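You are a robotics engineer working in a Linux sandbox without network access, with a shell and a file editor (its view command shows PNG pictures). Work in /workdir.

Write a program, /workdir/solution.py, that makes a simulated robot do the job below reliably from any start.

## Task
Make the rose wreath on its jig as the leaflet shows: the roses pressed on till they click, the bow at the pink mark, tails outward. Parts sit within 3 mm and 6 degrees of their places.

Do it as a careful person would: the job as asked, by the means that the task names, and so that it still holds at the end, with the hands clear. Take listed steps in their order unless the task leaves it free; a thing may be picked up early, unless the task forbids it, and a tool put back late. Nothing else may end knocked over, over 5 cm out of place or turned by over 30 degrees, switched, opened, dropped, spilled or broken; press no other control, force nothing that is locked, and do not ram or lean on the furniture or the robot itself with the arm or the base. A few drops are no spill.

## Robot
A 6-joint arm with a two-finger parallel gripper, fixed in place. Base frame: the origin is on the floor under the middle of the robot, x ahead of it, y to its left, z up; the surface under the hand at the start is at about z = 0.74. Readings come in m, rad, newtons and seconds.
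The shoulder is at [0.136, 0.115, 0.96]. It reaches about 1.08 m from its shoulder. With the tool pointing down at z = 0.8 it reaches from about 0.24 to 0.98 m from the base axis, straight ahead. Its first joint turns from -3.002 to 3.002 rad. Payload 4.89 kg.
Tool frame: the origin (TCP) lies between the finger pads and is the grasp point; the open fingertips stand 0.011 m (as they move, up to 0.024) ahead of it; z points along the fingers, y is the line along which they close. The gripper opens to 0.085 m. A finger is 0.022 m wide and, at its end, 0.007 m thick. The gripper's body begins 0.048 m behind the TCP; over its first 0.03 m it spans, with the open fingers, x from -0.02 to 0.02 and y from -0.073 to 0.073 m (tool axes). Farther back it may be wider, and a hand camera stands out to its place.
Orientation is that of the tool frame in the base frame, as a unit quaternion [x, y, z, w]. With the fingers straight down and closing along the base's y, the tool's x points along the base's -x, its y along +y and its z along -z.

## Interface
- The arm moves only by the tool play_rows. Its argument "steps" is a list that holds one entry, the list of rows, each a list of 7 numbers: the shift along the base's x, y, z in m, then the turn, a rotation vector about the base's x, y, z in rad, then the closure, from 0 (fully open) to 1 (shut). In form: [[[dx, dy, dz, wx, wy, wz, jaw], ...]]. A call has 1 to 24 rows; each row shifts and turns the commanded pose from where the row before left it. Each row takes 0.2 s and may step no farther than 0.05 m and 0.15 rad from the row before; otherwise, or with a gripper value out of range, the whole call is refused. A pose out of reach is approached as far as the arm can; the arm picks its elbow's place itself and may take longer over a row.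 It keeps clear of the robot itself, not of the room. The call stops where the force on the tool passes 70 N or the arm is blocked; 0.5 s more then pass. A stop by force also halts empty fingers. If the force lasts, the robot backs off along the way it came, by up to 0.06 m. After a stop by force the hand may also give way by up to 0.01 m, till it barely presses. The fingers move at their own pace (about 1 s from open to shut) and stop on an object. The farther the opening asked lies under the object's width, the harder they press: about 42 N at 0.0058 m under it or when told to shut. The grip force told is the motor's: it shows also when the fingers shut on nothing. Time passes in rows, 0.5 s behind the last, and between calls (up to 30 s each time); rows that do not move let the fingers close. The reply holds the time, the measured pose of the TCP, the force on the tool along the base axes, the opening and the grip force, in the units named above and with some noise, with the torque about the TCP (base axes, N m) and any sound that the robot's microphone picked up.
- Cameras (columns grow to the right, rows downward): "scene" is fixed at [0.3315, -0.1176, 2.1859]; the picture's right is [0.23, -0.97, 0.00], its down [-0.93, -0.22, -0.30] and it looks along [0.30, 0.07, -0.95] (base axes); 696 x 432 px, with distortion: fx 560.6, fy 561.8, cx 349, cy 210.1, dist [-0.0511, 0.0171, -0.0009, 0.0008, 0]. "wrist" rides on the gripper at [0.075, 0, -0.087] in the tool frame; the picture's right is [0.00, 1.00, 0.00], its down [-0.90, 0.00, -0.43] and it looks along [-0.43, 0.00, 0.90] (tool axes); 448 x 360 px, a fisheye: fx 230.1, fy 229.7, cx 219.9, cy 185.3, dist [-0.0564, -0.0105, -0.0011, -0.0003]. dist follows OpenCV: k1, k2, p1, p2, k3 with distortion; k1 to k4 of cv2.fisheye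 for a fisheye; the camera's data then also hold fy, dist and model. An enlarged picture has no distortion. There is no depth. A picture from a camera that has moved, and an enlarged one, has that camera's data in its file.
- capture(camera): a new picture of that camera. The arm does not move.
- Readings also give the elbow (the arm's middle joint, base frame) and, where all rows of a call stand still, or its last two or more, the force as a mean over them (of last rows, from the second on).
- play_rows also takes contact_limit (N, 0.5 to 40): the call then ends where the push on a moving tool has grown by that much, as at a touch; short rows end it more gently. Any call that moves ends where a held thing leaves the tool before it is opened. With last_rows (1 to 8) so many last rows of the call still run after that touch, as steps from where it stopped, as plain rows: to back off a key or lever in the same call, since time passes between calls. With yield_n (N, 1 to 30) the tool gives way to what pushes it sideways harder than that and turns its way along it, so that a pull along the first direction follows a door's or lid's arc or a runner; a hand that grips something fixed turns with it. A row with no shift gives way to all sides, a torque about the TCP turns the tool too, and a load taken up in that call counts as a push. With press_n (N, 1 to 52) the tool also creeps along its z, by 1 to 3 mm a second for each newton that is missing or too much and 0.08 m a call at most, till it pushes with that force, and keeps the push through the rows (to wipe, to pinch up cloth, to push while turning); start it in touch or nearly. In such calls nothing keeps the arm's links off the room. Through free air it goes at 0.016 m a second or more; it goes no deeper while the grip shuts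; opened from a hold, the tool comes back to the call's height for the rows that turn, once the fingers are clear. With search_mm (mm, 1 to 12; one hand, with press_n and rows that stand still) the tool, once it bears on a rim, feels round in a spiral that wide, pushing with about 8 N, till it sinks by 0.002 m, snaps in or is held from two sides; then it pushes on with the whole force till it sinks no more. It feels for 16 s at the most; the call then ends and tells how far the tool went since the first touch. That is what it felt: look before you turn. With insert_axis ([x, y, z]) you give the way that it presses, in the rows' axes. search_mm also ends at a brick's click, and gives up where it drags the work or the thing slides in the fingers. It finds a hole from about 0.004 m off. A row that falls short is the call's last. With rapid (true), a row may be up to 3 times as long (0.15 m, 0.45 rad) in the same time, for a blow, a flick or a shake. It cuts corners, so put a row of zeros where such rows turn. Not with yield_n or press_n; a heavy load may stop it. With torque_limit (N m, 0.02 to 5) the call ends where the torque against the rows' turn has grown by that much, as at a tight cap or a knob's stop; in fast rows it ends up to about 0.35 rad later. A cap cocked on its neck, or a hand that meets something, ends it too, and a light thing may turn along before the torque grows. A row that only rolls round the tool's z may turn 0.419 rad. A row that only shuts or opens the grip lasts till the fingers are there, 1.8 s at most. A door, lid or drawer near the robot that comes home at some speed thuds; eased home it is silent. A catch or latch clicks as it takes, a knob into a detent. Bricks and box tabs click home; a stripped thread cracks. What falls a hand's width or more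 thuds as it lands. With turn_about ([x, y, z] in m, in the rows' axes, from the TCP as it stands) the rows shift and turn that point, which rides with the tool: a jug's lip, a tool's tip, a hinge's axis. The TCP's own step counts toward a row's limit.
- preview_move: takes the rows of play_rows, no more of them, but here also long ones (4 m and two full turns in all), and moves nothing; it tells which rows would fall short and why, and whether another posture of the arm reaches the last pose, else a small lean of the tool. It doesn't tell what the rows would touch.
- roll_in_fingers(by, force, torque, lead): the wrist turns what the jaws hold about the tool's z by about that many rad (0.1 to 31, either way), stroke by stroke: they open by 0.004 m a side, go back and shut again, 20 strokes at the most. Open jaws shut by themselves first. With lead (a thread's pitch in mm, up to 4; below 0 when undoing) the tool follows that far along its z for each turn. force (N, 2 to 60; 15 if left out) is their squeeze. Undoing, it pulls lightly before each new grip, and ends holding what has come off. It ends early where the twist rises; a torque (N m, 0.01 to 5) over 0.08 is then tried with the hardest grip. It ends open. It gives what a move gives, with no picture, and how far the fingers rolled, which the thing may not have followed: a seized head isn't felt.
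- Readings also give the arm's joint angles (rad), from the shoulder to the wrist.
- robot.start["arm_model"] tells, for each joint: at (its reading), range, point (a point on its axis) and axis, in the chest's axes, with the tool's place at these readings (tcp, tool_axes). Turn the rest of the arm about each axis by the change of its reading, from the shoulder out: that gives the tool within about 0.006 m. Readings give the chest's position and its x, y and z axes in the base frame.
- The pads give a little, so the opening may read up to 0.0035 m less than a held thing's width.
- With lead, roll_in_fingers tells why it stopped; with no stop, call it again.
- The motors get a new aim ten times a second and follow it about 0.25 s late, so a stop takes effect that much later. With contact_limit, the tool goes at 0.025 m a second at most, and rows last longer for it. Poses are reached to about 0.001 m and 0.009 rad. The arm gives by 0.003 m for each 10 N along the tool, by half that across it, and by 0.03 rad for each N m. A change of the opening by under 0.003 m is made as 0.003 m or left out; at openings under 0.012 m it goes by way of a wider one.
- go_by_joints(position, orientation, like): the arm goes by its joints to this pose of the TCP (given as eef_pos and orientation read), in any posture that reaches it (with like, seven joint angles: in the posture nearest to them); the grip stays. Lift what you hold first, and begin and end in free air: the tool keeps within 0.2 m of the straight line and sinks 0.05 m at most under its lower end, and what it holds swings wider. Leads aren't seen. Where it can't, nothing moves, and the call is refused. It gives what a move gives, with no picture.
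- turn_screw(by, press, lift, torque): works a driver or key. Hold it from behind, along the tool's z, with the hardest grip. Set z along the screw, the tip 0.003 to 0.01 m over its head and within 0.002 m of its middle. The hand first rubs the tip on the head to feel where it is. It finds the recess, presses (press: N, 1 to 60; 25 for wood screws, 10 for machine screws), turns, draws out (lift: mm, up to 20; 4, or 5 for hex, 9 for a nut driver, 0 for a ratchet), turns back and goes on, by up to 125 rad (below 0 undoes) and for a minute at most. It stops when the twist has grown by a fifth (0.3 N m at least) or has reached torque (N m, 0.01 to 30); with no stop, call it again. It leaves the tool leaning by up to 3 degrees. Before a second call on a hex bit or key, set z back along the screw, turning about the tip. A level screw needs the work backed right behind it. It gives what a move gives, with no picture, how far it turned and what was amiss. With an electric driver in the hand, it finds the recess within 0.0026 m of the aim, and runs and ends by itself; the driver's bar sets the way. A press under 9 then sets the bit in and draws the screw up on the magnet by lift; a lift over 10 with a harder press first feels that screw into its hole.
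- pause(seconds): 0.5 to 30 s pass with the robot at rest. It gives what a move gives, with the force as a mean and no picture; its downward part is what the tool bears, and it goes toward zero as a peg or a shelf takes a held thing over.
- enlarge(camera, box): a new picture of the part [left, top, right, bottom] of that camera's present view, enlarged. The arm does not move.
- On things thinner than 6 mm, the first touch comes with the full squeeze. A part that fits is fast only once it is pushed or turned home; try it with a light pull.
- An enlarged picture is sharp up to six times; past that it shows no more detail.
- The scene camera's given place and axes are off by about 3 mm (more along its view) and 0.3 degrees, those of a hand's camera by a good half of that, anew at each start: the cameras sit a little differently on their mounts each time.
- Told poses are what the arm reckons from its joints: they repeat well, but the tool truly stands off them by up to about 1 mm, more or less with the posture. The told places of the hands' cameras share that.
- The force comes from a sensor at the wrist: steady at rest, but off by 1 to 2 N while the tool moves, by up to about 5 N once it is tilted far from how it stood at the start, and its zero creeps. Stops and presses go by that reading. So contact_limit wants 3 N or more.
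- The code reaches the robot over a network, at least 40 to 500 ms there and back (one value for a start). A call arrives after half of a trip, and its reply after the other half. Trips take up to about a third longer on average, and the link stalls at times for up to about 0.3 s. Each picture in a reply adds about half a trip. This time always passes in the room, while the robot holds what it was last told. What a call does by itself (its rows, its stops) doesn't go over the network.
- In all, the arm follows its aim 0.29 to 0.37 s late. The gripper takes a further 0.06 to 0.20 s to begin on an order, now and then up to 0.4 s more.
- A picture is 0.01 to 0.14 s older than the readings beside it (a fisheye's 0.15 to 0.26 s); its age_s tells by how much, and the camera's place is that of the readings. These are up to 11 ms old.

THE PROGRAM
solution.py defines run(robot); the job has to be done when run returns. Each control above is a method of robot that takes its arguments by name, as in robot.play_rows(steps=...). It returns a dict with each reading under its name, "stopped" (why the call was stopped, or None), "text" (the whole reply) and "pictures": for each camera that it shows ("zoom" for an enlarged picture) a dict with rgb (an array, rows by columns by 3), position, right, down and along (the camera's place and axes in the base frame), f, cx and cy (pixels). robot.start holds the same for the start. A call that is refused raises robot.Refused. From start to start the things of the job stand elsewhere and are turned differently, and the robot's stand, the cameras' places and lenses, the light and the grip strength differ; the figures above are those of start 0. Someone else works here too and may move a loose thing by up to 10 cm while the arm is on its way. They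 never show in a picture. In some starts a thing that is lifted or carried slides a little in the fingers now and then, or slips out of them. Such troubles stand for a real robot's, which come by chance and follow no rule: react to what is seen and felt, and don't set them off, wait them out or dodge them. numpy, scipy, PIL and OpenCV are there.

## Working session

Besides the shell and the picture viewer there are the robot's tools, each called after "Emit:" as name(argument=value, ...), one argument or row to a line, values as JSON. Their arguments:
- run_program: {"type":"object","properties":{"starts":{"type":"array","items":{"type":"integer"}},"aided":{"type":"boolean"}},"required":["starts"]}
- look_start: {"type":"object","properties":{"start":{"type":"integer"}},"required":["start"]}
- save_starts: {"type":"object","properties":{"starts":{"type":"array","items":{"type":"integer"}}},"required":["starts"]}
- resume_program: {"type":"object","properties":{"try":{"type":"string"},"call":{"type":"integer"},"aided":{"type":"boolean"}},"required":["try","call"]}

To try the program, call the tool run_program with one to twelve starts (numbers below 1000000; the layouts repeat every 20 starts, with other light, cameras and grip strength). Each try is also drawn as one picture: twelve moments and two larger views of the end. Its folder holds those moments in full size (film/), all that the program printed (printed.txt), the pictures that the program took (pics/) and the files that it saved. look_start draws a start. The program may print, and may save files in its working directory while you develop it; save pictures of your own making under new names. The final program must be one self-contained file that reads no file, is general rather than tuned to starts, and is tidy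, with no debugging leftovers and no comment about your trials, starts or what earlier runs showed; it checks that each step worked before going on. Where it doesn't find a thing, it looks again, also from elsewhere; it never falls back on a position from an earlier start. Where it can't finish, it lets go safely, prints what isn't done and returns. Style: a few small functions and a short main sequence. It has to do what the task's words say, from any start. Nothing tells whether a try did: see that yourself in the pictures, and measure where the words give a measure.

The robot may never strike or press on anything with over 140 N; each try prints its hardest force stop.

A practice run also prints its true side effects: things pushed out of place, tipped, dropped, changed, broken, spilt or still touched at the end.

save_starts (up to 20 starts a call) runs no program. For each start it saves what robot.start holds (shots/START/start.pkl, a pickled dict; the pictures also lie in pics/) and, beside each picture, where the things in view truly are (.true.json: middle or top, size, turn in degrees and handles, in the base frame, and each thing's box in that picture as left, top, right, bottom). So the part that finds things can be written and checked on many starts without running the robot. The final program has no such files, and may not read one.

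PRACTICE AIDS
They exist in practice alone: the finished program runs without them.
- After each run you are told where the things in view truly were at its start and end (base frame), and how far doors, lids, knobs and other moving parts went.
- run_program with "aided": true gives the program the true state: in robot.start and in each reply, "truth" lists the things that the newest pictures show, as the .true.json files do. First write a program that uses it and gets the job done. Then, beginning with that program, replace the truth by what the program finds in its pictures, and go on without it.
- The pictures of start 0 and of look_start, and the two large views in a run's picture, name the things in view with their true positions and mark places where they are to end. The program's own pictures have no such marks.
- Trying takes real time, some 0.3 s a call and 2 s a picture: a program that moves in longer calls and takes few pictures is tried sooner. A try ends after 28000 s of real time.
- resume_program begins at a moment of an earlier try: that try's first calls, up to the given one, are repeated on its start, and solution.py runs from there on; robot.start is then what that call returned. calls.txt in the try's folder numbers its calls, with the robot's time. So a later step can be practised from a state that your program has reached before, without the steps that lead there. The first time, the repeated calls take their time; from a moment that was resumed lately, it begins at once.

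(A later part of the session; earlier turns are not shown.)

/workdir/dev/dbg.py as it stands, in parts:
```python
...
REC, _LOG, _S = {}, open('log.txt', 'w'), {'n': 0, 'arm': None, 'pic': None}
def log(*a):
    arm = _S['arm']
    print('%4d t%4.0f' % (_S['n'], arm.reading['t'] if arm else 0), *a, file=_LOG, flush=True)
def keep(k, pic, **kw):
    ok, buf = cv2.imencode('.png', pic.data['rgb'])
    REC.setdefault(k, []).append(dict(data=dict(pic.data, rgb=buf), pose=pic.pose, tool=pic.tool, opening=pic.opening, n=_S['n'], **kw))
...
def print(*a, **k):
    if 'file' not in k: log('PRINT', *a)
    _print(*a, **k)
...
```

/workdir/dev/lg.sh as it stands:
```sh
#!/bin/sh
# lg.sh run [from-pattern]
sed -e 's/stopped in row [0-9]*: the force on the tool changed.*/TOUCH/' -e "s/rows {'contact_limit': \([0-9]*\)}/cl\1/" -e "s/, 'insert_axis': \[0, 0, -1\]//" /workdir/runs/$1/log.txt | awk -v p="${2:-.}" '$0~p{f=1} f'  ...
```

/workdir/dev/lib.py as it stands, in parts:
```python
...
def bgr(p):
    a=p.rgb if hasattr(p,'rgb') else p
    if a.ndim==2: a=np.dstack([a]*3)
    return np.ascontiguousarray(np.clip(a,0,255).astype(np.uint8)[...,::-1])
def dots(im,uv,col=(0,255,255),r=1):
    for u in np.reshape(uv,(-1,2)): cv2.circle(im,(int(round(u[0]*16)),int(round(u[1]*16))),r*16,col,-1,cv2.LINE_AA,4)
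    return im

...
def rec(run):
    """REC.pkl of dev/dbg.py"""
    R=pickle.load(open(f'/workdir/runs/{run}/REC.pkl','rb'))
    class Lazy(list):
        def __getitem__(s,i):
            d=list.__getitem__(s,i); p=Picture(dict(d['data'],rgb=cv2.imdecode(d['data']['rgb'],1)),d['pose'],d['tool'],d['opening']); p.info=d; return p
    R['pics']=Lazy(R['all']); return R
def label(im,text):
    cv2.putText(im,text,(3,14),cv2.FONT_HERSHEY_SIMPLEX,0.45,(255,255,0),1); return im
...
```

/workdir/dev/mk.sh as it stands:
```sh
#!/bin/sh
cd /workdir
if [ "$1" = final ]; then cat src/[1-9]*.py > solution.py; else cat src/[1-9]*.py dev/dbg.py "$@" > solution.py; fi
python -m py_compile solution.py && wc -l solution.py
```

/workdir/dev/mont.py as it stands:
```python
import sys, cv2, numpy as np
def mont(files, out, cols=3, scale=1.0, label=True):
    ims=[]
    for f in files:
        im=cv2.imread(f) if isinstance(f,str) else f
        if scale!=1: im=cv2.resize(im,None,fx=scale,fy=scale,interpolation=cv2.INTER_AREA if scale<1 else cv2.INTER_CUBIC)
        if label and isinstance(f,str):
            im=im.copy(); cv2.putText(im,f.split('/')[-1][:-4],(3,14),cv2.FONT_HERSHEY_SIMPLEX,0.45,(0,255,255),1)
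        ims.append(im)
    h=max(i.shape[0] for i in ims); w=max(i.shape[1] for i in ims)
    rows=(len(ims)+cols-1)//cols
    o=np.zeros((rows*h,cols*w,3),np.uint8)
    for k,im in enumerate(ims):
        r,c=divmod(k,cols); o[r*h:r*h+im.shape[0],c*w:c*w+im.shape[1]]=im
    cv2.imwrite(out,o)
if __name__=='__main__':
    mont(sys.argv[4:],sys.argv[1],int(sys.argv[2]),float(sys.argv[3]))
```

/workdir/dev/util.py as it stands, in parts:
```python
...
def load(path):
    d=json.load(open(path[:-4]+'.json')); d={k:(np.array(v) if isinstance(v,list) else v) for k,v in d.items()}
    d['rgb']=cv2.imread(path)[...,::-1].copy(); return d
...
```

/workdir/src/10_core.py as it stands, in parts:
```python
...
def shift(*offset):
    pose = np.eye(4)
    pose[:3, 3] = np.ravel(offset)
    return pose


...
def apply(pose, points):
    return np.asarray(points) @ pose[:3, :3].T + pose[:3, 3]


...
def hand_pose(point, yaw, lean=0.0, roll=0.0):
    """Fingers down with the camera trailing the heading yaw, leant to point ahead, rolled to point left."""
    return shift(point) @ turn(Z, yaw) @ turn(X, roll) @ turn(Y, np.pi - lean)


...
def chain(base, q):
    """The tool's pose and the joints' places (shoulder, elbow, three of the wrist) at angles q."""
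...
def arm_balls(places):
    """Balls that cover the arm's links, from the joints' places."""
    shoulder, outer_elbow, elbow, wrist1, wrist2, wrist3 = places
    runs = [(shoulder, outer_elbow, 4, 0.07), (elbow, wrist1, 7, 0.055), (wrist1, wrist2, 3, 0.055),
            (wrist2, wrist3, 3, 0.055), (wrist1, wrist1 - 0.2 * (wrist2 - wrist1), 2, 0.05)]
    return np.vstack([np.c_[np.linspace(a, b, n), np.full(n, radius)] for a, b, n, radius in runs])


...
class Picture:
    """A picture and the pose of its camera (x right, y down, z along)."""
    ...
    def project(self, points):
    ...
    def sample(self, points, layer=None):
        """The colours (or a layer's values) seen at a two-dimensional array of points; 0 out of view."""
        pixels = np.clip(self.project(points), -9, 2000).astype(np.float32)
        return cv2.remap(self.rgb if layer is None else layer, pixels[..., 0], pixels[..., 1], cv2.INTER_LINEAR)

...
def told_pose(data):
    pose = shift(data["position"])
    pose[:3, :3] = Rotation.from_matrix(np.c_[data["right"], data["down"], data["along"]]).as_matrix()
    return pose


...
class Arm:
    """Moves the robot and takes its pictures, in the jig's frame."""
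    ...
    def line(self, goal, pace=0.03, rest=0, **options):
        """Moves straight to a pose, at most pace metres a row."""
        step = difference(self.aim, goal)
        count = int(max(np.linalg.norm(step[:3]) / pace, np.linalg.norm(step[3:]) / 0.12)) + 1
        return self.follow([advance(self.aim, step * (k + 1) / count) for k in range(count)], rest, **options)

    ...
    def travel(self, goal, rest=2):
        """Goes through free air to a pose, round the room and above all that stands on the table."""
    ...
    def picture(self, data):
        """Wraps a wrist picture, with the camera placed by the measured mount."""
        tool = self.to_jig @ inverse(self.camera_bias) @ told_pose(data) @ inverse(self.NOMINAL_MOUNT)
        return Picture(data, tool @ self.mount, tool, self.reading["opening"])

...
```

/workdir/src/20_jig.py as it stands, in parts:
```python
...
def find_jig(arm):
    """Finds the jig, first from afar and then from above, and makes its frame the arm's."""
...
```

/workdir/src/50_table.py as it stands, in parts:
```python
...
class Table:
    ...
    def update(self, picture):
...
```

```bash
cd /workdir && W=200 dev/lg.sh 011_start6 'match rose' | grep -v 'true in hand' | head -150
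```

```text
 354 t 680 match rose (-225.4 350.2 739.0) yaw 12 tilt 1 fit 0.90
 354 t 680 plan cost 0.12
 354 t 680 pick rose direct w49 l0 lean 1 q [ 26.  38.  96. 136.  90.  -1.]
 359 t 686    cl6 z 776.3 F [ 0.2 -0.2  0.7] o 67.2 
 363 t 695   load o 48.8 fit 0.94 -> 0.97 [0.8 0.  0.1 0.2 0.4 0. ]
 365 t 700   load o 48.8 fit 0.94 -> 0.95 [ 0.3 -0.1 -0.2  0.1  0.2  0.1]
 369 t 704    cl6 z 822.9 F [ 0.9 -0.7  4.3] o 48.8 heard: snap
 369 t 708   lowered True [ 0.4 -0.1 -0.5 -0.2 -0.2 -0.1]
 378 t 728 SEATED rose fit 0.72 [ 0.2  0.3 -0.4 -0.   0.3  0.2]
 386 t 742 match rose (-173.6 -93.5 739.1) yaw 1 tilt 0 fit 0.92
 386 t 742 plan cost 0.11
 386 t 742 pick rose direct w49 l0 lean 0 q [-18.  31. 111. 142.  90.  -3.]
 390 t 749    cl6 z 776.7 F [-0.1 -0.2  0.1] o 67.2 
 394 t 758   load o 48.8 fit 0.95 -> 0.97 [-0.1 -0.2 -0.1  0.1  0.2  0. ]
 396 t 763   load o 48.8 fit 0.97 -> 0.98 [-0.3  0.2  0.   0.2 -0.6  0. ]
 402 t 770    cl6 z 824.5 F [-0.2 -0.4  1.6] o 48.8 TOUCH
 402 t 774   lowered True [ 0.5 -0.6  0.8 -0.   0.1 -0.2]
 403 t 774    rows {'press_n': 25} z 816.4 F [-4.3  0.8 19. ] o 48.4 heard: snap
 413 t 797 SEATED rose fit 0.71 [ 0.5 -0.1 -0.4  0.1  0.2 -0.1]
 422 t 814 match rose (-77.5 468.0 739.1) yaw -0 tilt 0 fit 0.92
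 422 t 814 plan cost 0.14
 422 t 814 pick rose direct w49 l0 lean 0 q [ 29.  62.  50. 112.  90. -31.]
 428 t 821    cl6 z 775.5 F [ 0.1 -0.1  0.2] o 66.8 
 432 t 830   load o 49.6 fit 0.96 -> 0.95 [ 0.4 -0.3 -0.  -0.  -0.3  0. ]
 434 t 833   load o 49.6 fit 0.97 -> 0.99 [-0.2 -0.4 -0.   0.  -0.   0.1]
 439 t 839    cl6 z 822.9 F [-0.5 -0.4  5.8] o 49.6 
 439 t 843   lowered True [ 0.7 -0.   0.5  0.1 -0.2  0.1]
 440 t 843    rows {'press_n': 25} z 817.2 F [-0.9 -1.  20.3] o 49.6 heard: snap
 450 t 865 SEATED rose fit 0.66 [ 0.6 -0.3 -0.4 -0.4 -0.  -0.2]
 458 t 881 match rose (-115.1 -455.1 739.5) yaw -0 tilt 1 fit 0.81
 458 t 881 plan cost 0.05
 458 t 881 pick rose direct w49 l0 lean 1 q [-43.  48.  77. 126.  91.   3.]
 462 t 887    cl6 z 777.6 F [-0.4 -0.2  0.1] o 67.2 
 465 t 894    rows {} z 883.9 F [-0.7 -0.4 -0.4] o 30.8 stopped in row 6: the held thing left the tool; the commanded pose is now the measured one
 465 t 896 PRINT Trying again: the rose has slipped out.
 476 t 920 match rose (-104.6 -463.8 749.6) yaw -53 tilt 69 fit 0.73
 476 t 920 plan cost 1.82
 476 t 920 pick rose STAGE w49 l60 lean 16 q [-40.  61.  49.  97.  99.  23.]
 485 t 931    cl6 z 778.2 F [ 0.2 -0.3 -0.2] o 67.2 the forearm leant on something, up to 21 N
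 485 t 934 PRINT Trying again: the fingers can't get round the rose.
 486 t 934    rows {} z 778.4 F [-0.1 -0.2  0.3] o 83.2 the forearm leant on something, up to 21 N
 487 t 936    rows {} z 807.0 F [ 0.2 -0.1  0.5] o 83.2 the forearm leant on something, up to 21 N
 497 t 960 match rose (-104.6 -463.9 749.2) yaw -54 tilt 68 fit 0.72
 497 t 960 plan cost 2.33
 497 t 960 pick rose STAGE w49 l90 lean 22 q [-42.  49.  86. 157.  94.  12.]
 506 t 974    cl6 z 769.0 F [-1.  -0.7  0.7] o 67.2 
 510 t 983   load o 49.6 fit 0.31 -> 0.72 [-1.5 -0.2 -1.3  0.  -0.4 -0.6]
 513 t 988    cl4 z 769.1 F [-0.8 -0.8  0.2] o 49.6 TOUCH
 525 t1014 match rose (-216.4 -341.1 750.1) yaw -36 tilt 61 fit 0.75
 525 t1014 plan cost 1.22
 525 t1014 pick rose STAGE w49 l60 lean 1 q [-42.  36. 100. 135.  90.  -4.]
 531 t1022    cl6 z 772.5 F [-0.3  0.3  0.8] o 66.8 
 535 t1030   load o 48.4 fit 0.55 -> 0.67 [-2.3  0.1  4.6 -0.2 -1.2  0.3]
 538 t1040    cl4 z 771.1 F [-1.7 -1.6  0.9] o 48.4 TOUCH
 551 t1068 match rose (-172.9 -208.0 738.9) yaw 12 tilt 1 fit 0.91
 551 t1068 plan cost 0.04
 551 t1068 pick rose direct w49 l0 lean 1 q [-28.  33. 108. 141.  90.   4.]
 560 t1080    cl6 z 775.7 F [-0.6 -0.6  0.3] o 67.2 
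 564 t1088   load o 49.6 fit 0.93 -> 0.92 [ 0.3 -0.  -0.2 -0.2  0.2 -0. ]
 566 t1091   load o 49.6 fit 0.92 -> 0.93 [ 0.3  0.1 -0.1 -0.2  0.1  0. ]
 570 t1096    cl6 z 823.3 F [-0.5 -0.4  5.7] o 49.6 
 570 t1100   lowered True [ 0.3 -0.2  0.5  0.2 -0.3  0.1]
 571 t1100    rows {'press_n': 25} z 816.9 F [-0.9 -0.2 20.6] o 49.6 heard: snap
 581 t1122 SEATED rose fit 0.69 [ 0.8 -0.3 -0.2 -0.1  0.5  0. ]
 589 t1137 match berry pick (-204.7 434.0 755.0) yaw 2 tilt 89 fit 0.89
 589 t1137 plan cost 0.59
 589 t1137 pick berry pick direct w32 l45 lean 44 q [21. 66. 44. 73. 64. 30.]
 596 t1148    cl6 z 766.0 F [ 1.1 -0.4  0.1] o 50.4 
 600 t1157   load o 32.8 fit 0.93 -> 0.94 [-0.2 -0.2  0.2  0.   0.2 -0.2]
 602 t1163   load o 32.8 fit 0.70 -> 0.74 [ 0.9  0.2  0.3  0.1  0.1 -0.3]
 606 t1169    cl6 z 807.9 F [-2.4 -1.   5.3] o 32.8 
 606 t1174   lowered True [ 0.3  0.2 -0.8 -0.   0.4 -0.2]
 616 t1195 SEATED berry pick fit 0.65 [-0.1  0.2 -1.2 -0.1 -0.3 -0.1]
 624 t1206 match berry pick (148.7 446.9 754.9) yaw 177 tilt 91 fit 0.79
 624 t1206 plan cost 2.05
 624 t1206 pick berry pick STAGE w32 l120 lean 40 q [ 18.  82.  26. 148.  81.  40.]
 631 t1216    cl6 z 775.5 F [-0.7 -3.1  3.8] o 50.4 
 635 t1225   load o 32.4 fit 0.68 -> 0.67 [-0.3 -0.3  0.1 -0.1  0.  -0.7]
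 638 t1233    cl4 z 775.7 F [-0.2 -0.8  0.8] o 32.4 TOUCH
 650 t1259 match berry pick (-196.6 362.9 755.4) yaw -14 tilt 89 fit 0.90
 650 t1259 plan cost 0.59
 650 t1259 pick berry pick direct w32 l45 lean 44 q [19. 69. 36. 63. 76. 15.]
 654 t1267    cl6 z 769.5 F [ 0.5 -0.3  0.1] o 50.0 
 658 t1276   load o 32.8 fit 0.93 -> 0.95 [ 0.1 -0.   0.2  0.1  0.  -0.3]
 661 t1284   load o 32.8 fit 0.87 -> 0.92 [ 0.6 -0.3 -0.   0.  -0.1 -0.1]
 664 t1289    cl6 z 807.8 F [ 2.1 -0.2  0.8] o 32.8 TOUCH
 664 t1294   lowered True [ 0.4 -0.3 -0.5 -0.2  0.1 -0.1]
 674 t1316 SEATED berry pick fit 0.61 [ 0.1 -0.5 -0.4 -0.  -0.2  0. ]
 682 t1329 match bow (221.6 -326.7 757.3) yaw -54 tilt 28 fit 0.80
 682 t1329 plan cost 1.61
 682 t1329 pick bow STAGE w72 l75 lean 47 q [-18.  84.  25. 150. 116.  27.]
 685 t1336 PRINT Trying again: the bow has moved.
 697 t1354 match bow (221.4 -326.5 757.3) yaw -54 tilt 28 fit 0.81
 697 t1354 plan cost 1.73
 697 t1354 pick bow STAGE w72 l-75 lean 47 q [ -18.   84.   24.  149.  116. -153.]
 701 t1363    cl6 z 781.9 F [-1.5 -0.9  0.9] o 85.2 
 705 t1372   load o 73.2 fit 0.90 -> 0.89 [ 0.2  0.4  0.3 -0.  -0.2  0.1]
 708 t1380    cl4 z 782.4 F [-1.  -0.5  0.3] o 72.8 TOUCH
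 720 t1404 match bow (-155.0 -314.3 757.5) yaw -132 tilt 28 fit 0.87
 720 t1404 plan cost 0.89
 720 t1404 pick bow direct w22 l0 lean 28 q [-48.  35. 103. 135.  62.  -7.]
 725 t1413    cl6 z 796.4 F [ 0.  -0.8  0.2] o 40.4 
 729 t1422   load o 22.0 fit 0.89 -> 0.90 [ 0.1 -0.5 -0.1 -0.  -0.3  0. ]
 730 t1422    rows {} z 899.8 F [ 0.1 -0.4  0.2] o 0.0 stopped in row 7: the held thing left the tool; the commanded pose is now the measured one
 730 t1424 PRINT Trying again: the bow has slipped out.
 739 t1442 tumbled JIG bow False fit 0.00 ('true', array([-159.5, -215. ,  753. ]), 'tilt', 28)
 747 t1457 match bow (-143.8 -203.9 757.0) yaw -143 tilt 28 fit 0.86
 747 t1457 plan cost 0.90
 747 t1457 pick bow direct w22 l0 lean 28 q [-39.  31. 116. 154.  63.  16.]
 752 t1465    cl6 z 796.5 F [-0.1 -0.6  0.2] o 40.0 
 756 t1474   load o 22.0 fit 0.90 -> 0.90 [-0.2 -0.3 -0.1 -0.3 -0.1  0.1]
 758 t1478   load o 22.0 fit 0.13 -> 0.44 [2.1 0.3 1.2 0.1 0.6 1. ]
 766 t1488    cl6 z 822.8 F [-0.5  0.2  0.7] o 22.0 TOUCH
 766 t1493   lowered True [ 0.5  0.4  3.4  0.1 -0.1  0. ]
 776 t1512 SEATED bow fit 0.60 [ 0.4 -1.8  0.2  0.5 -2.1  1.1]
 776 t1512 PRINT The wreath is made.
 776 t1512 cpu 67
```

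```bash
cd /workdir && ls runs/011_start6 runs/011_start6/film shots/6/pics; cat > /tmp/q.py <<'E'
exec(open('/workdir/dev/lib.py').read())
R=rec('011_start6')
q=np.radians([-40.,61,49,97,99,23])
tool,pl=chain(R['base'],q); print(tool[:3,3]); print(pl)
print(arm_balls(pl))
E
python /tmp/q.py; grep -n -i 'leant' runs/011_start6/calls.txt | head -3 | cut -c1-600
```

```text
runs/011_start6:
REC.pkl
calls.txt
film
film.png
log.txt
pics
printed.txt
solution.py

runs/011_start6/film:
00_0s.png
01_48s.png
02_102s.png
03_154s.png
04_224s.png
05_359s.png
06_498s.png
07_763s.png
08_894s.png
09_1044s.png
10_1294s.png
11_1512s.png

shots/6/pics:
000_scene.json
000_scene.png
000_scene.true.json
000_wrist.json
000_wrist.png
000_wrist.true.json
[-0.0861 -0.4799  0.7766]
[[-0.6628  0.0521  0.96  ]
 [-0.3778 -0.1864  1.166 ]
 [-0.4638 -0.2892  1.166 ]
 [-0.1813 -0.5256  1.032 ]
 [-0.0953 -0.4229  1.032 ]
 [-0.0206 -0.4854  1.0095]]
[[-0.6628  0.0521  0.96    0.07  ]
 [-0.5678 -0.0274  1.0287  0.07  ]
 [-0.4728 -0.1069  1.0974  0.07  ]
 [-0.3778 -0.1864  1.166   0.07  ]
 [-0.4638 -0.2892  1.166   0.055 ]
 [-0.4167 -0.3286  1.1437  0.055 ]
 [-0.3696 -0.368   1.1214  0.055 ]
 [-0.3225 -0.4074  1.099   0.055 ]
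 [-0.2755 -0.4468  1.0767  0.055 ]
 [-0.2284 -0.4862  1.0543  0.055 ]
 [-0.1813 -0.5256  1.032   0.055 ]
 [-0.1813 -0.5256  1.032   0.055 ]
 [-0.1383 -0.4742  1.032   0.055 ]
 [-0.0953 -0.4229  1.032   0.055 ]
 [-0.0953 -0.4229  1.032   0.055 ]
 [-0.0579 -0.4541  1.0207  0.055 ]
 [-0.0206 -0.4854  1.0095  0.055 ]
 [-0.1813 -0.5256  1.032   0.05  ]
 [-0.1985 -0.5462  1.032   0.05  ]]
```

View /workdir/runs/011_start6/film.png

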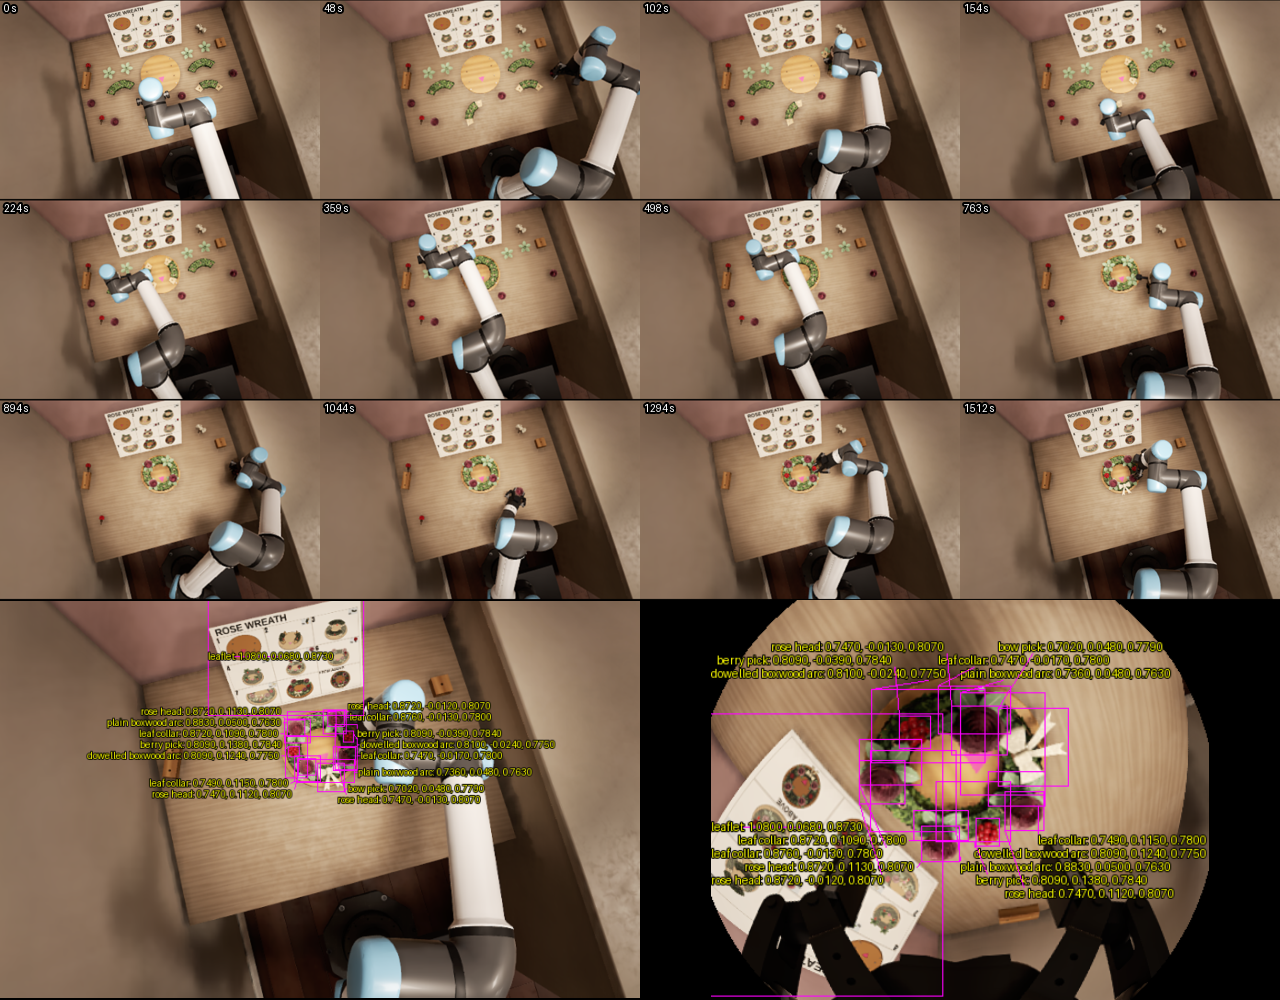

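```bash
cd /workdir && cat > /tmp/q.py <<'E'
exec(open('/workdir/dev/lib.py').read())
R=rec('011_start6')
ims=[]
for i,d in enumerate(R['all']):
    if d['radius']>0.16 and d['point'][1]<-0.2:
        p=R['pics'][i]; im=bgr(p.rgb*1.5)
        xs=np.linspace(-0.5,0.36,200)
        for (y,z,c) in ((-0.55,0.97,(0,255,255)),(-0.53,0.74,(255,0,255))):
            P=np.c_[xs,xs*0+y,xs*0+z]; ok=((P-p.eye)@p.pose[:3,2]>0.03)
            uv=p.project(P[ok]); uv=uv[(abs(uv)<2000).all(1)]; dots(im,uv,c,0)
        ims.append(label(im,'%d eye %s'%(i,p.eye.round(2))))
print(len(ims)); mont(ims[:9],'/tmp/a.png',3,1.0)
E
python /tmp/q.py
```

```text
14
```

View /tmp/a.png

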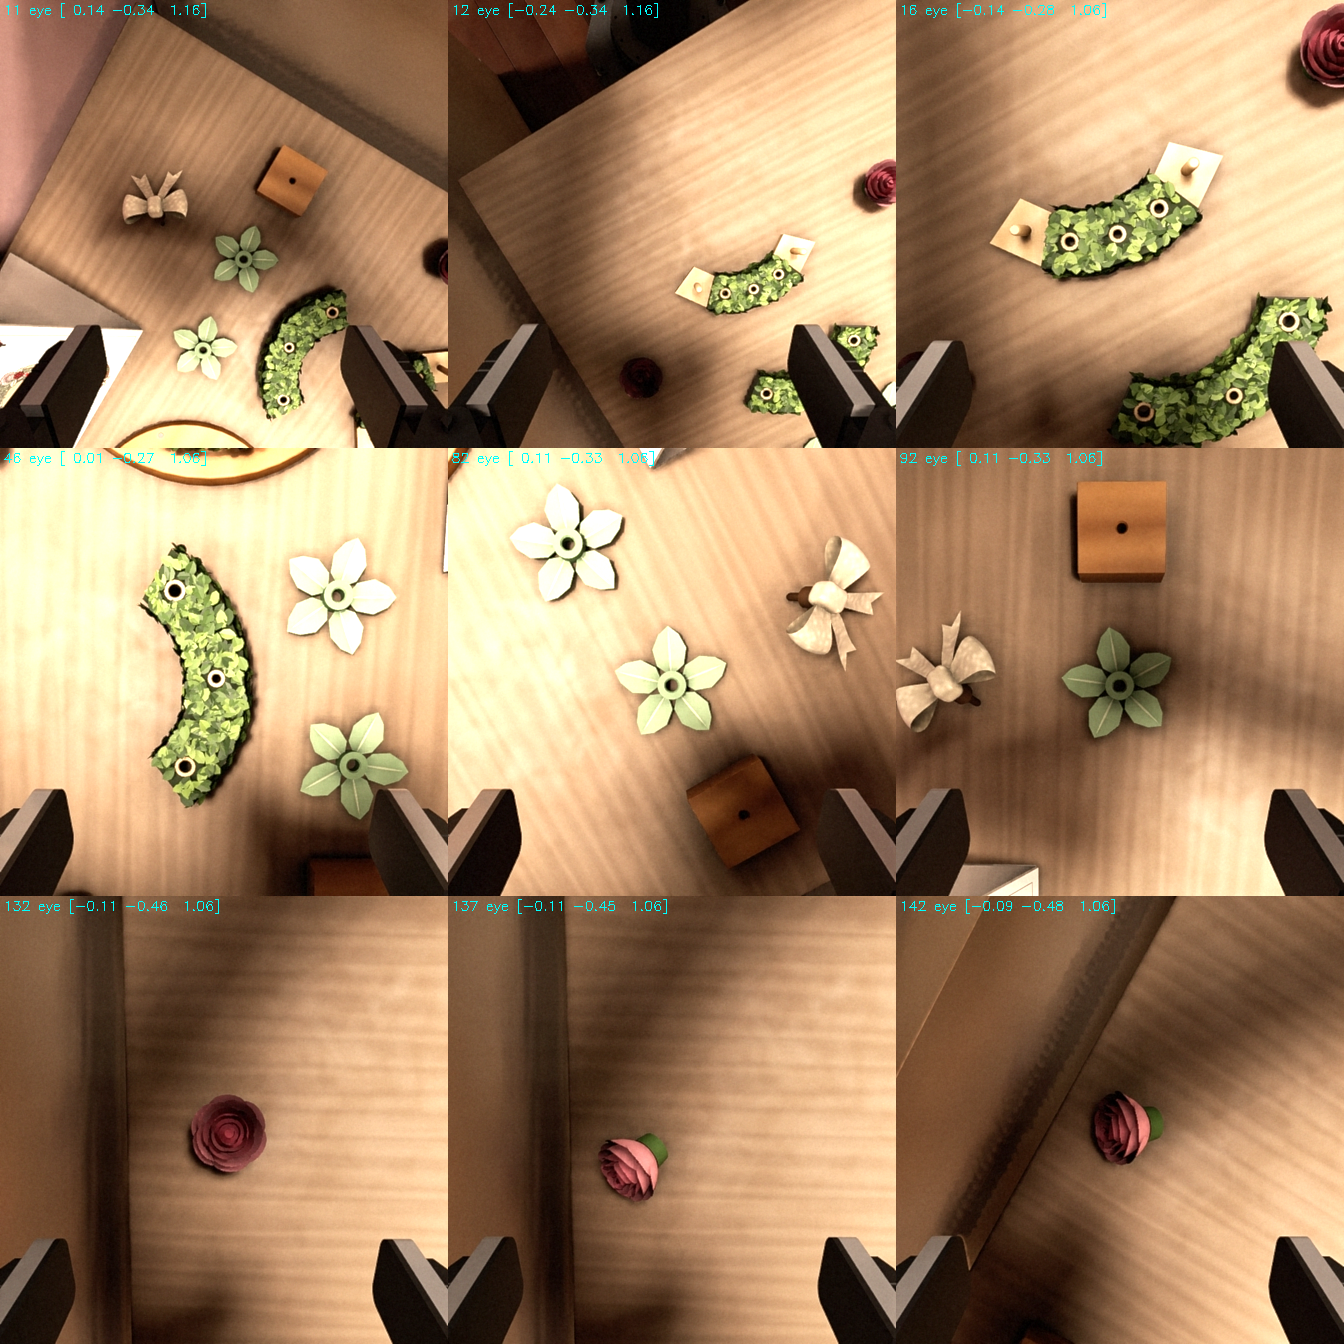

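```bash
cd /workdir && cat > /tmp/q.py <<'E'
exec(open('/workdir/dev/lib.py').read())
R=rec('011_start6')
S=pickle.load(open('/workdir/shots/6/start.pkl','rb'))
sc=S['pictures']['scene']; P=Picture(sc,R['to_jig']@told_pose(sc))
wr=S['pictures']['wrist']; W=Picture(wr,R['to_jig']@told_pose(wr))
ims=[]
pics=[P,W]+[R['pics'][i] for i in (142,11,12)]
for p in pics:
    im=cv2.resize(bgr(p.rgb*1.8),None,fx=1,fy=1)
    xs=np.linspace(-0.5,0.36,60)
    for (y,z,c) in ((-0.55,0.97,(0,255,255)),(-0.53,0.74,(255,0,255))):
        Q=np.c_[xs,xs*0+y,xs*0+z]; ok=((Q-p.eye)@p.pose[:3,2]>0.03)
        uv=p.project(Q[ok]); uv=uv[(abs(uv)<2000).all(1)]; dots(im,uv,c,1)
    ims.append(label(im,'eye %s'%(p.eye.round(2))))
big=np.zeros((900,1400,3),np.uint8)
big[:432,:696]=ims[0]; big[:360,700:1148]=ims[1]
for k in range(3): big[450:898,k*450:k*450+448]=ims[2+k][:448,:448]
cv2.imwrite('/tmp/a.png',big)
E
python /tmp/q.py
```

```text
(no output)
```

View /tmp/a.png

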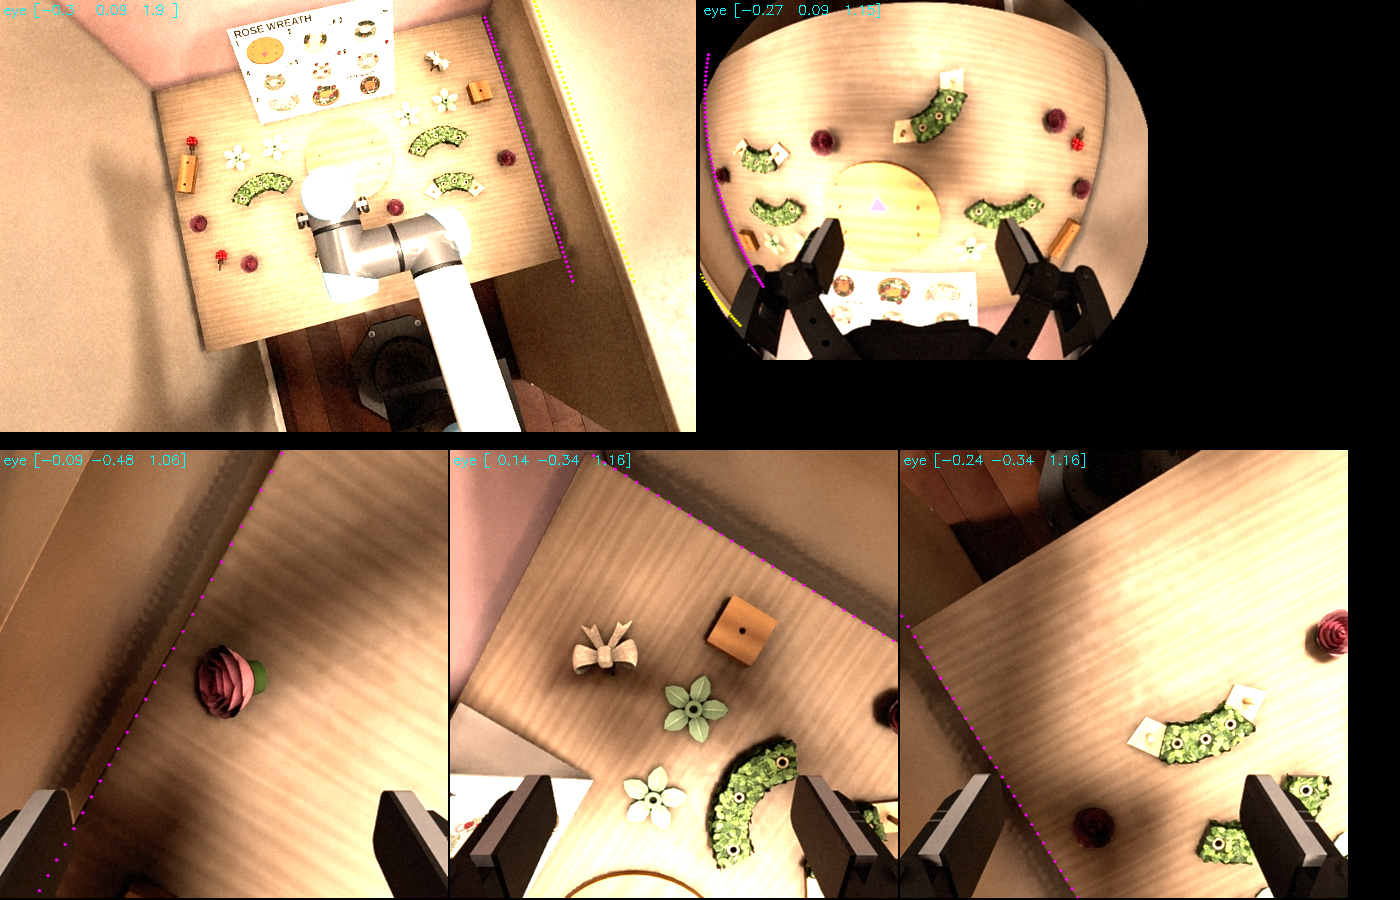

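```bash
cd /workdir && cat > /tmp/q.py <<'E'
exec(open('/workdir/dev/lib.py').read())
R=rec('011_start6')
S=pickle.load(open('/workdir/shots/6/start.pkl','rb'))
sc=S['pictures']['scene']; P=Picture(sc,R['to_jig']@told_pose(sc))
# profile along z at the plane y=-0.55 for each picture, averaged over x
def prof(p,y,zs,xs):
    G=np.stack(np.broadcast_arrays(xs[None,:],y,zs[:,None]),-1)
    v=p.sample(G).mean(-1); ok=v>0
    return (v.sum(1)/np.maximum(ok.sum(1),1))*(ok.sum(1)>5)
zs=np.arange(0.85,1.05,0.001)
def edges(p,xs):
    v=prof(p,-0.55,zs,xs); g=np.abs(np.gradient(ndimage.gaussian_filter1d(np.log(v+5),1)))
    ok=ndimage.minimum_filter1d(v,9)>0
    pk=[i for i in range(2,len(zs)-2) if ok[i] and g[i]==g[max(i-5,0):i+6].max() and g[i]>0.006]
    return [(round(zs[i],3),round(float(g[i]),3)) for i in pk]
print('scene',P.eye,edges(P,np.linspace(-0.3,0.1,80)))
for run in ('011_start6','011_start5','010_start2','010_start3','010_start10'):
  R=rec(run)
  for i,d in enumerate(R['all']):
    if d['pose'][1,3]<-0.3:
        p=R['pics'][i]; e=edges(p,np.linspace(p.eye[0]-0.1,p.eye[0]+0.1,80))
        if e: print(run,i,p.eye,e)
E
python /tmp/q.py | head -40
```

```text
scene [-0.3038  0.09    1.9049] [(np.float64(0.879), 0.009), (np.float64(0.919), 0.076), (np.float64(0.943), 0.053)]
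011_start6 11 [ 0.14   -0.3404  1.1596] [(np.float64(0.884), 0.009), (np.float64(0.897), 0.011), (np.float64(0.906), 0.011)]
011_start6 12 [-0.2396 -0.3398  1.1602] [(np.float64(0.857), 0.007), (np.float64(0.876), 0.016), (np.float64(0.893), 0.046), (np.float64(0.899), 0.053), (np.float64(0.916), 0.068)]
011_start6 132 [-0.1148 -0.4583  1.0636] [(np.float64(0.881), 0.013)]
011_start6 137 [-0.1143 -0.4534  1.0629] [(np.float64(0.875), 0.013)]
011_start6 142 [-0.086  -0.4843  1.0637] [(np.float64(0.903), 0.008), (np.float64(0.914), 0.01), (np.float64(0.925), 0.01), (np.float64(0.934), 0.082), (np.float64(0.947), 0.014)]
011_start6 147 [-0.1491 -0.4015  0.9276] [(np.float64(0.854), 0.064), (np.float64(0.867), 0.23), (np.float64(0.877), 0.024)]
011_start5 12 [-0.2401 -0.3391  1.1601] [(np.float64(0.859), 0.007), (np.float64(0.874), 0.007), (np.float64(0.89), 0.102), (np.float64(0.9), 0.086), (np.float64(0.911), 0.039)]
011_start5 185 [ 0.0217 -0.3781  1.0062] [(np.float64(0.853), 0.006), (np.float64(0.861), 0.008), (np.float64(0.868), 0.007), (np.float64(0.876), 0.012), (np.float64(0.883), 0.012), (np.float64(0.89), 0.016), (np.float64(0.898), 0.008), (np.float64(0.906), 0.014)]
011_start5 190 [ 0.0826 -0.393   0.9223] [(np.float64(0.859), 0.052), (np.float64(0.868), 0.05), (np.float64(0.876), 0.061), (np.float64(0.888), 0.266), (np.float64(0.902), 0.078), (np.float64(0.912), 0.173)]
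010_start2 186 [ 0.1196 -0.4571  1.0594] [(np.float64(0.869), 0.007), (np.float64(0.881), 0.006), (np.float64(0.893), 0.013), (np.float64(0.9), 0.013), (np.float64(0.906), 0.013), (np.float64(0.912), 0.015)]
010_start2 191 [ 0.0873 -0.3517  0.9335] [(np.float64(0.858), 0.093), (np.float64(0.865), 0.037), (np.float64(0.881), 0.094), (np.float64(0.896), 0.019), (np.float64(0.904), 0.032)]
010_start3 11 [-0.2403 -0.3402  1.1603] [(np.float64(0.857), 0.037), (np.float64(0.889), 0.045), (np.float64(0.899), 0.017), (np.float64(0.909), 0.016), (np.float64(0.916), 0.011)]
010_start3 236 [ 0.14   -0.3407  1.1596] [(np.float64(0.879), 0.007), (np.float64(0.898), 0.017), (np.float64(0.909), 0.015)]
010_start3 237 [-0.2391 -0.5048  1.1262] [(np.float64(0.853), 0.012)]
010_start10 8 [ 0.1399 -0.3389  1.1606] [(np.float64(0.887), 0.01), (np.float64(0.897), 0.009)]
010_start10 163 [-0.0762 -0.4038  0.9551] [(np.float64(0.858), 0.065)]
```

```bash
cd /workdir && cat > dev/e5.py <<'E'

def _run(robot):
    arm = Arm(robot); find_jig(arm); _S['arm'] = arm
    for x, y, z, lean in ((-0.15, -0.3, 1.15, 0.9), (-0.15, -0.35, 0.88, 1.2), (-0.15, -0.42, 1.08, 0.3), (-0.1, -0.2, 1.2, 1.3)):
        arm.travel(hand_pose([x, y, z], -1.3, lean))
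        keep('all', arm.picture(robot.capture(camera='wrist')['pictures']['wrist']))
    REC.update(to_jig=arm.to_jig)
E
dev/mk.sh dev/e5.py
```

```text
1470 solution.py
```

Emit:
run_program(
  starts=[6],
  aided=true,
)

```text
start 6: the program ran to its end; ended at 17 s after 10 calls; force stops 0; side effects: none; picture: runs/012_start6/film.png
truly, at the start (base frame, m): dowelled boxwood arc middle [0.585, 0.157, 0.763], turned 48.0 degrees; plain boxwood arc middle [0.789, 0.319, 0.751], turned 5.0 degrees; dowelled boxwood arc middle [0.654, -0.23, 0.763], turned -10.0 degrees; plain boxwood arc middle [0.799, -0.219, 0.751], turned 3.0 degrees; leaf collar middle [0.903, 0.251, 0.746], turned -104.0 degrees; leaf collar middle [0.9, 0.37, 0.746], turned -92.0 degrees; leaf collar middle [0.906, -0.159, 0.746], turned -1.0 degrees; leaf collar middle [0.92, -0.284, 0.746], turned -8.0 degrees; berry pick middle [0.967, 0.495, 0.756], turned 80.0 degrees; berry pick middle [0.614, 0.481, 0.756], turned 72.0 degrees; bow pick middle [1.042, -0.293, 0.753], turned 36.0 degrees; rose head middle [0.584, 0.4, 0.761], turned -149.0 degrees; rose head middle [0.732, 0.518, 0.761], turned 22.0 degrees; rose head middle [0.635, -0.043, 0.761], turned -42.0 degrees; rose head middle [0.693, -0.405, 0.761], turned -179.0 degrees
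truly, at the end (base frame, m): dowelled boxwood arc middle [0.585, 0.157, 0.763], turned 48.0 degrees; plain boxwood arc middle [0.789, 0.319, 0.751], turned 5.0 degrees; dowelled boxwood arc middle [0.654, -0.23, 0.763], turned -10.0 degrees; plain boxwood arc middle [0.799, -0.219, 0.751], turned 3.0 degrees; leaf collar middle [0.903, 0.251, 0.746], turned -104.0 degrees; leaf collar middle [0.9, 0.37, 0.746], turned -92.0 degrees; leaf collar middle [0.906, -0.159, 0.746], turned -1.0 degrees; leaf collar middle [0.92, -0.284, 0.746], turned -8.0 degrees; berry pick middle [0.967, 0.495, 0.756], turned 80.0 degrees; berry pick middle [0.614, 0.481, 0.756], turned 72.0 degrees; bow pick middle [1.042, -0.293, 0.753], turned 36.0 degrees; rose head middle [0.584, 0.4, 0.761], turned -149.0 degrees; rose head middle [0.732, 0.518, 0.761], turned 22.0 degrees; rose head middle [0.635, -0.043, 0.761], turned -42.0 degrees; rose head middle [0.693, -0.405, 0.761], turned -179.0 degrees
```

```bash
cd /workdir && cat > /tmp/q.py <<'E'
exec(open('/workdir/dev/lib.py').read())
R=rec('012_start6'); ims=[]
for i in range(1,len(R['all'])):
    p=R['pics'][i]; im=bgr(p.rgb*1.5)
    xs=np.linspace(-0.5,0.36,30)
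    for (y,z,c) in ((-0.55,0.97,(0,255,255)),(-0.585,0.89,(0,255,0)),(-0.53,0.74,(255,0,255))):
        Q=np.c_[xs,xs*0+y,xs*0+z]; ok=((Q-p.eye)@p.pose[:3,2]>0.03)
        dots(im,p.project(Q[ok]),c,1)
    ims.append(label(im,'eye %s'%(p.eye.round(2))))
mont(ims,'/tmp/a.png',2,1.5)
E
python /tmp/q.py; cat runs/012_start6/log.txt
```

```text
   9 t  14    rows {} z 1186.8 F [-2.  -2.3  0.6] o 85.2 out of reach, approached as far as the arm can: row 9 (row 9: the arm would meet the robot's body; short by 0.032 m and 0.087 rad)
  10 t  17 cpu 0
```

View /tmp/a.png

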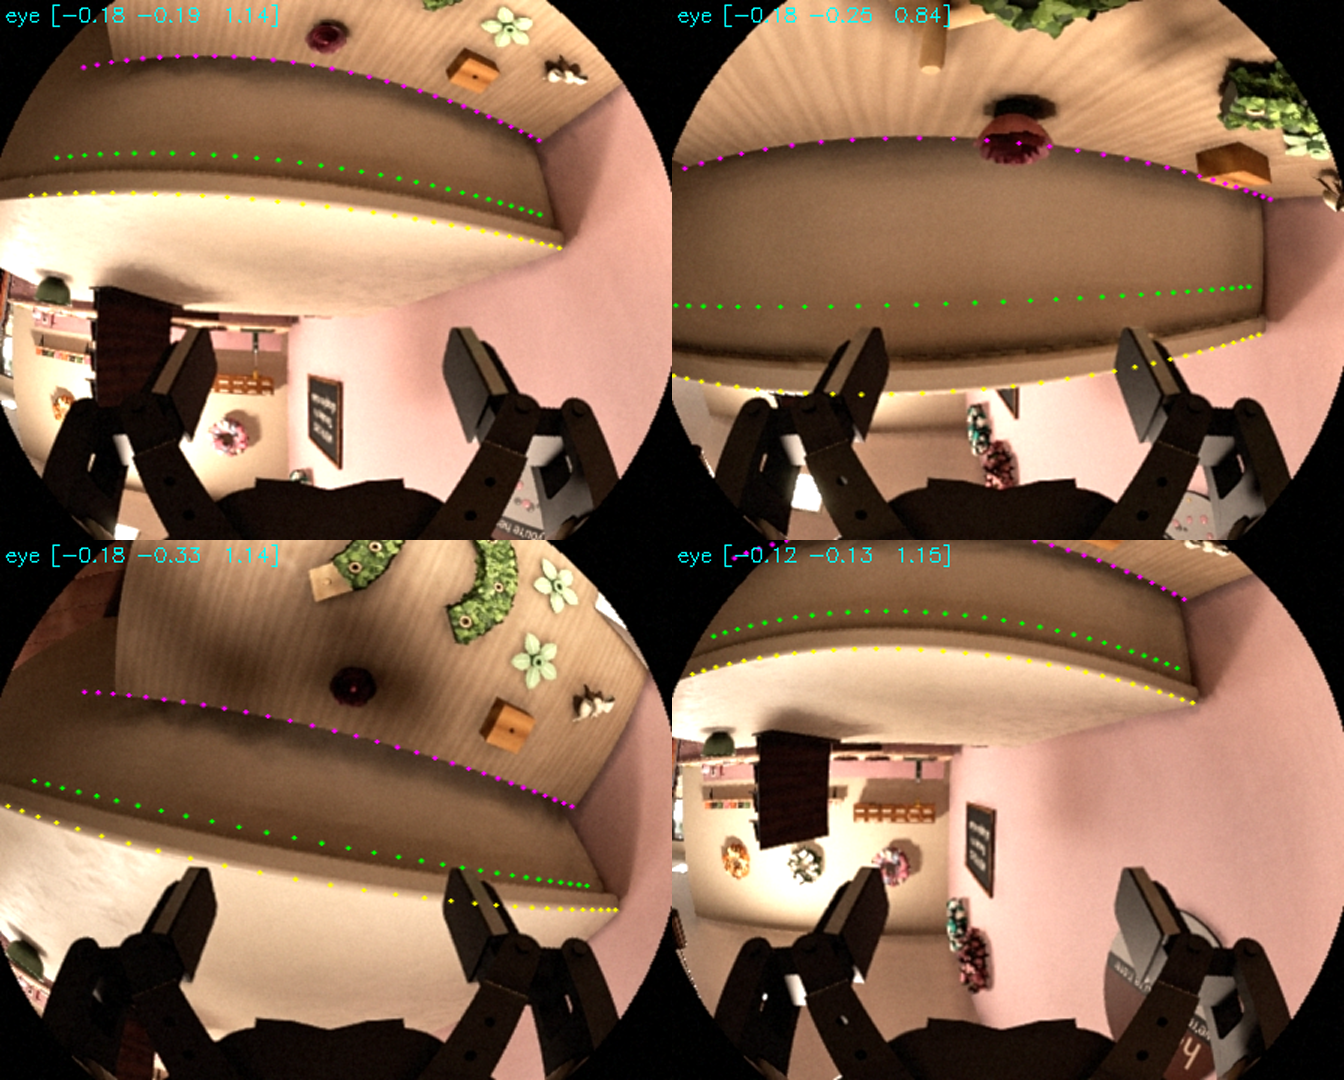

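```bash
cd /workdir && cat > dev/e5.py <<'E'

def _run(robot):
    arm = Arm(robot); find_jig(arm); _S['arm'] = arm
    for pan, q5, el, li in ((-40, 99, 49, 61), (-38, 60, 49, 61), (-40, 60, 49, 61), (-43, 60, 49, 61), (-47, 50, 49, 61), (-50, 60, 90, 42)):
        goal = chain(arm.base, np.radians([pan, li, el, li + el - 13, q5, 23]))[0]
        arm.travel(shift(0, 0.15, 0.1) @ goal); arm.line(shift(0, 0, 0.1) @ goal); arm.line(shift(0, 0, 0.03) @ goal)
        for k in range(22):
            arm.line(shift(0, 0, 0.03 - 0.003 * k) @ goal)
            if 'leant' in arm.reading['text'] or arm.tool[2, 3] < 0.775: break
        q = np.delete(arm.reading['joint angles'], 2); pl = chain(arm.base, q)[1]
        log('PROBE', 'leant' in arm.reading['text'], np.degrees(q), 'elbow', pl[2] * 1000, apply(arm.to_jig, arm.reading['elbow']) * 1000, 'w1', pl[3] * 1000, 'w3', pl[5] * 1000, 'tool', arm.tool[:3, 3] * 1000)
        if pan == -43: robot.capture(camera='scene')
        arm.line(shift(0, 0, 0.1) @ goal); arm.line(shift(0, 0.15, 0.1) @ goal)
E
dev/mk.sh dev/e5.py
```

```text
1476 solution.py
```

Emit:
run_program(
  starts=[6],
  aided=true,
)

```text
start 6: the program ran to its end; ended at 132 s after 108 calls; force stops 7, the hardest at 170 N; side effects: none; picture: runs/013_start6/film.png
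truly, at the start (base frame, m): dowelled boxwood arc middle [0.585, 0.157, 0.763], turned 48.0 degrees; plain boxwood arc middle [0.789, 0.319, 0.751], turned 5.0 degrees; dowelled boxwood arc middle [0.654, -0.23, 0.763], turned -10.0 degrees; plain boxwood arc middle [0.799, -0.219, 0.751], turned 3.0 degrees; leaf collar middle [0.903, 0.251, 0.746], turned -104.0 degrees; leaf collar middle [0.9, 0.37, 0.746], turned -92.0 degrees; leaf collar middle [0.906, -0.159, 0.746], turned -1.0 degrees; leaf collar middle [0.92, -0.284, 0.746], turned -8.0 degrees; berry pick middle [0.967, 0.495, 0.756], turned 80.0 degrees; berry pick middle [0.614, 0.481, 0.756], turned 72.0 degrees; bow pick middle [1.042, -0.293, 0.753], turned 36.0 degrees; rose head middle [0.584, 0.4, 0.761], turned -149.0 degrees; rose head middle [0.732, 0.518, 0.761], turned 22.0 degrees; rose head middle [0.635, -0.043, 0.761], turned -42.0 degrees; rose head middle [0.693, -0.405, 0.761], turned -179.0 degrees
truly, at the end (base frame, m): dowelled boxwood arc middle [0.585, 0.157, 0.763], turned 48.0 degrees; plain boxwood arc middle [0.789, 0.319, 0.751], turned 5.0 degrees; dowelled boxwood arc middle [0.654, -0.23, 0.763], turned -10.0 degrees; plain boxwood arc middle [0.799, -0.219, 0.751], turned 3.0 degrees; leaf collar middle [0.903, 0.251, 0.746], turned -104.0 degrees; leaf collar middle [0.9, 0.37, 0.746], turned -92.0 degrees; leaf collar middle [0.906, -0.159, 0.746], turned -1.0 degrees; leaf collar middle [0.92, -0.284, 0.746], turned -8.0 degrees; berry pick middle [0.967, 0.495, 0.756], turned 80.0 degrees; berry pick middle [0.614, 0.481, 0.756], turned 72.0 degrees; bow pick middle [1.042, -0.293, 0.753], turned 36.0 degrees; rose head middle [0.584, 0.4, 0.761], turned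 -149.0 degrees; rose head middle [0.732, 0.518, 0.761], turned 22.0 degrees; rose head middle [0.635, -0.043, 0.761], turned -42.0 degrees; rose head middle [0.693, -0.405, 0.761], turned -179.0 degrees; bow block middle [0.915, -0.39, 0.754], turned -90.0 degrees
```

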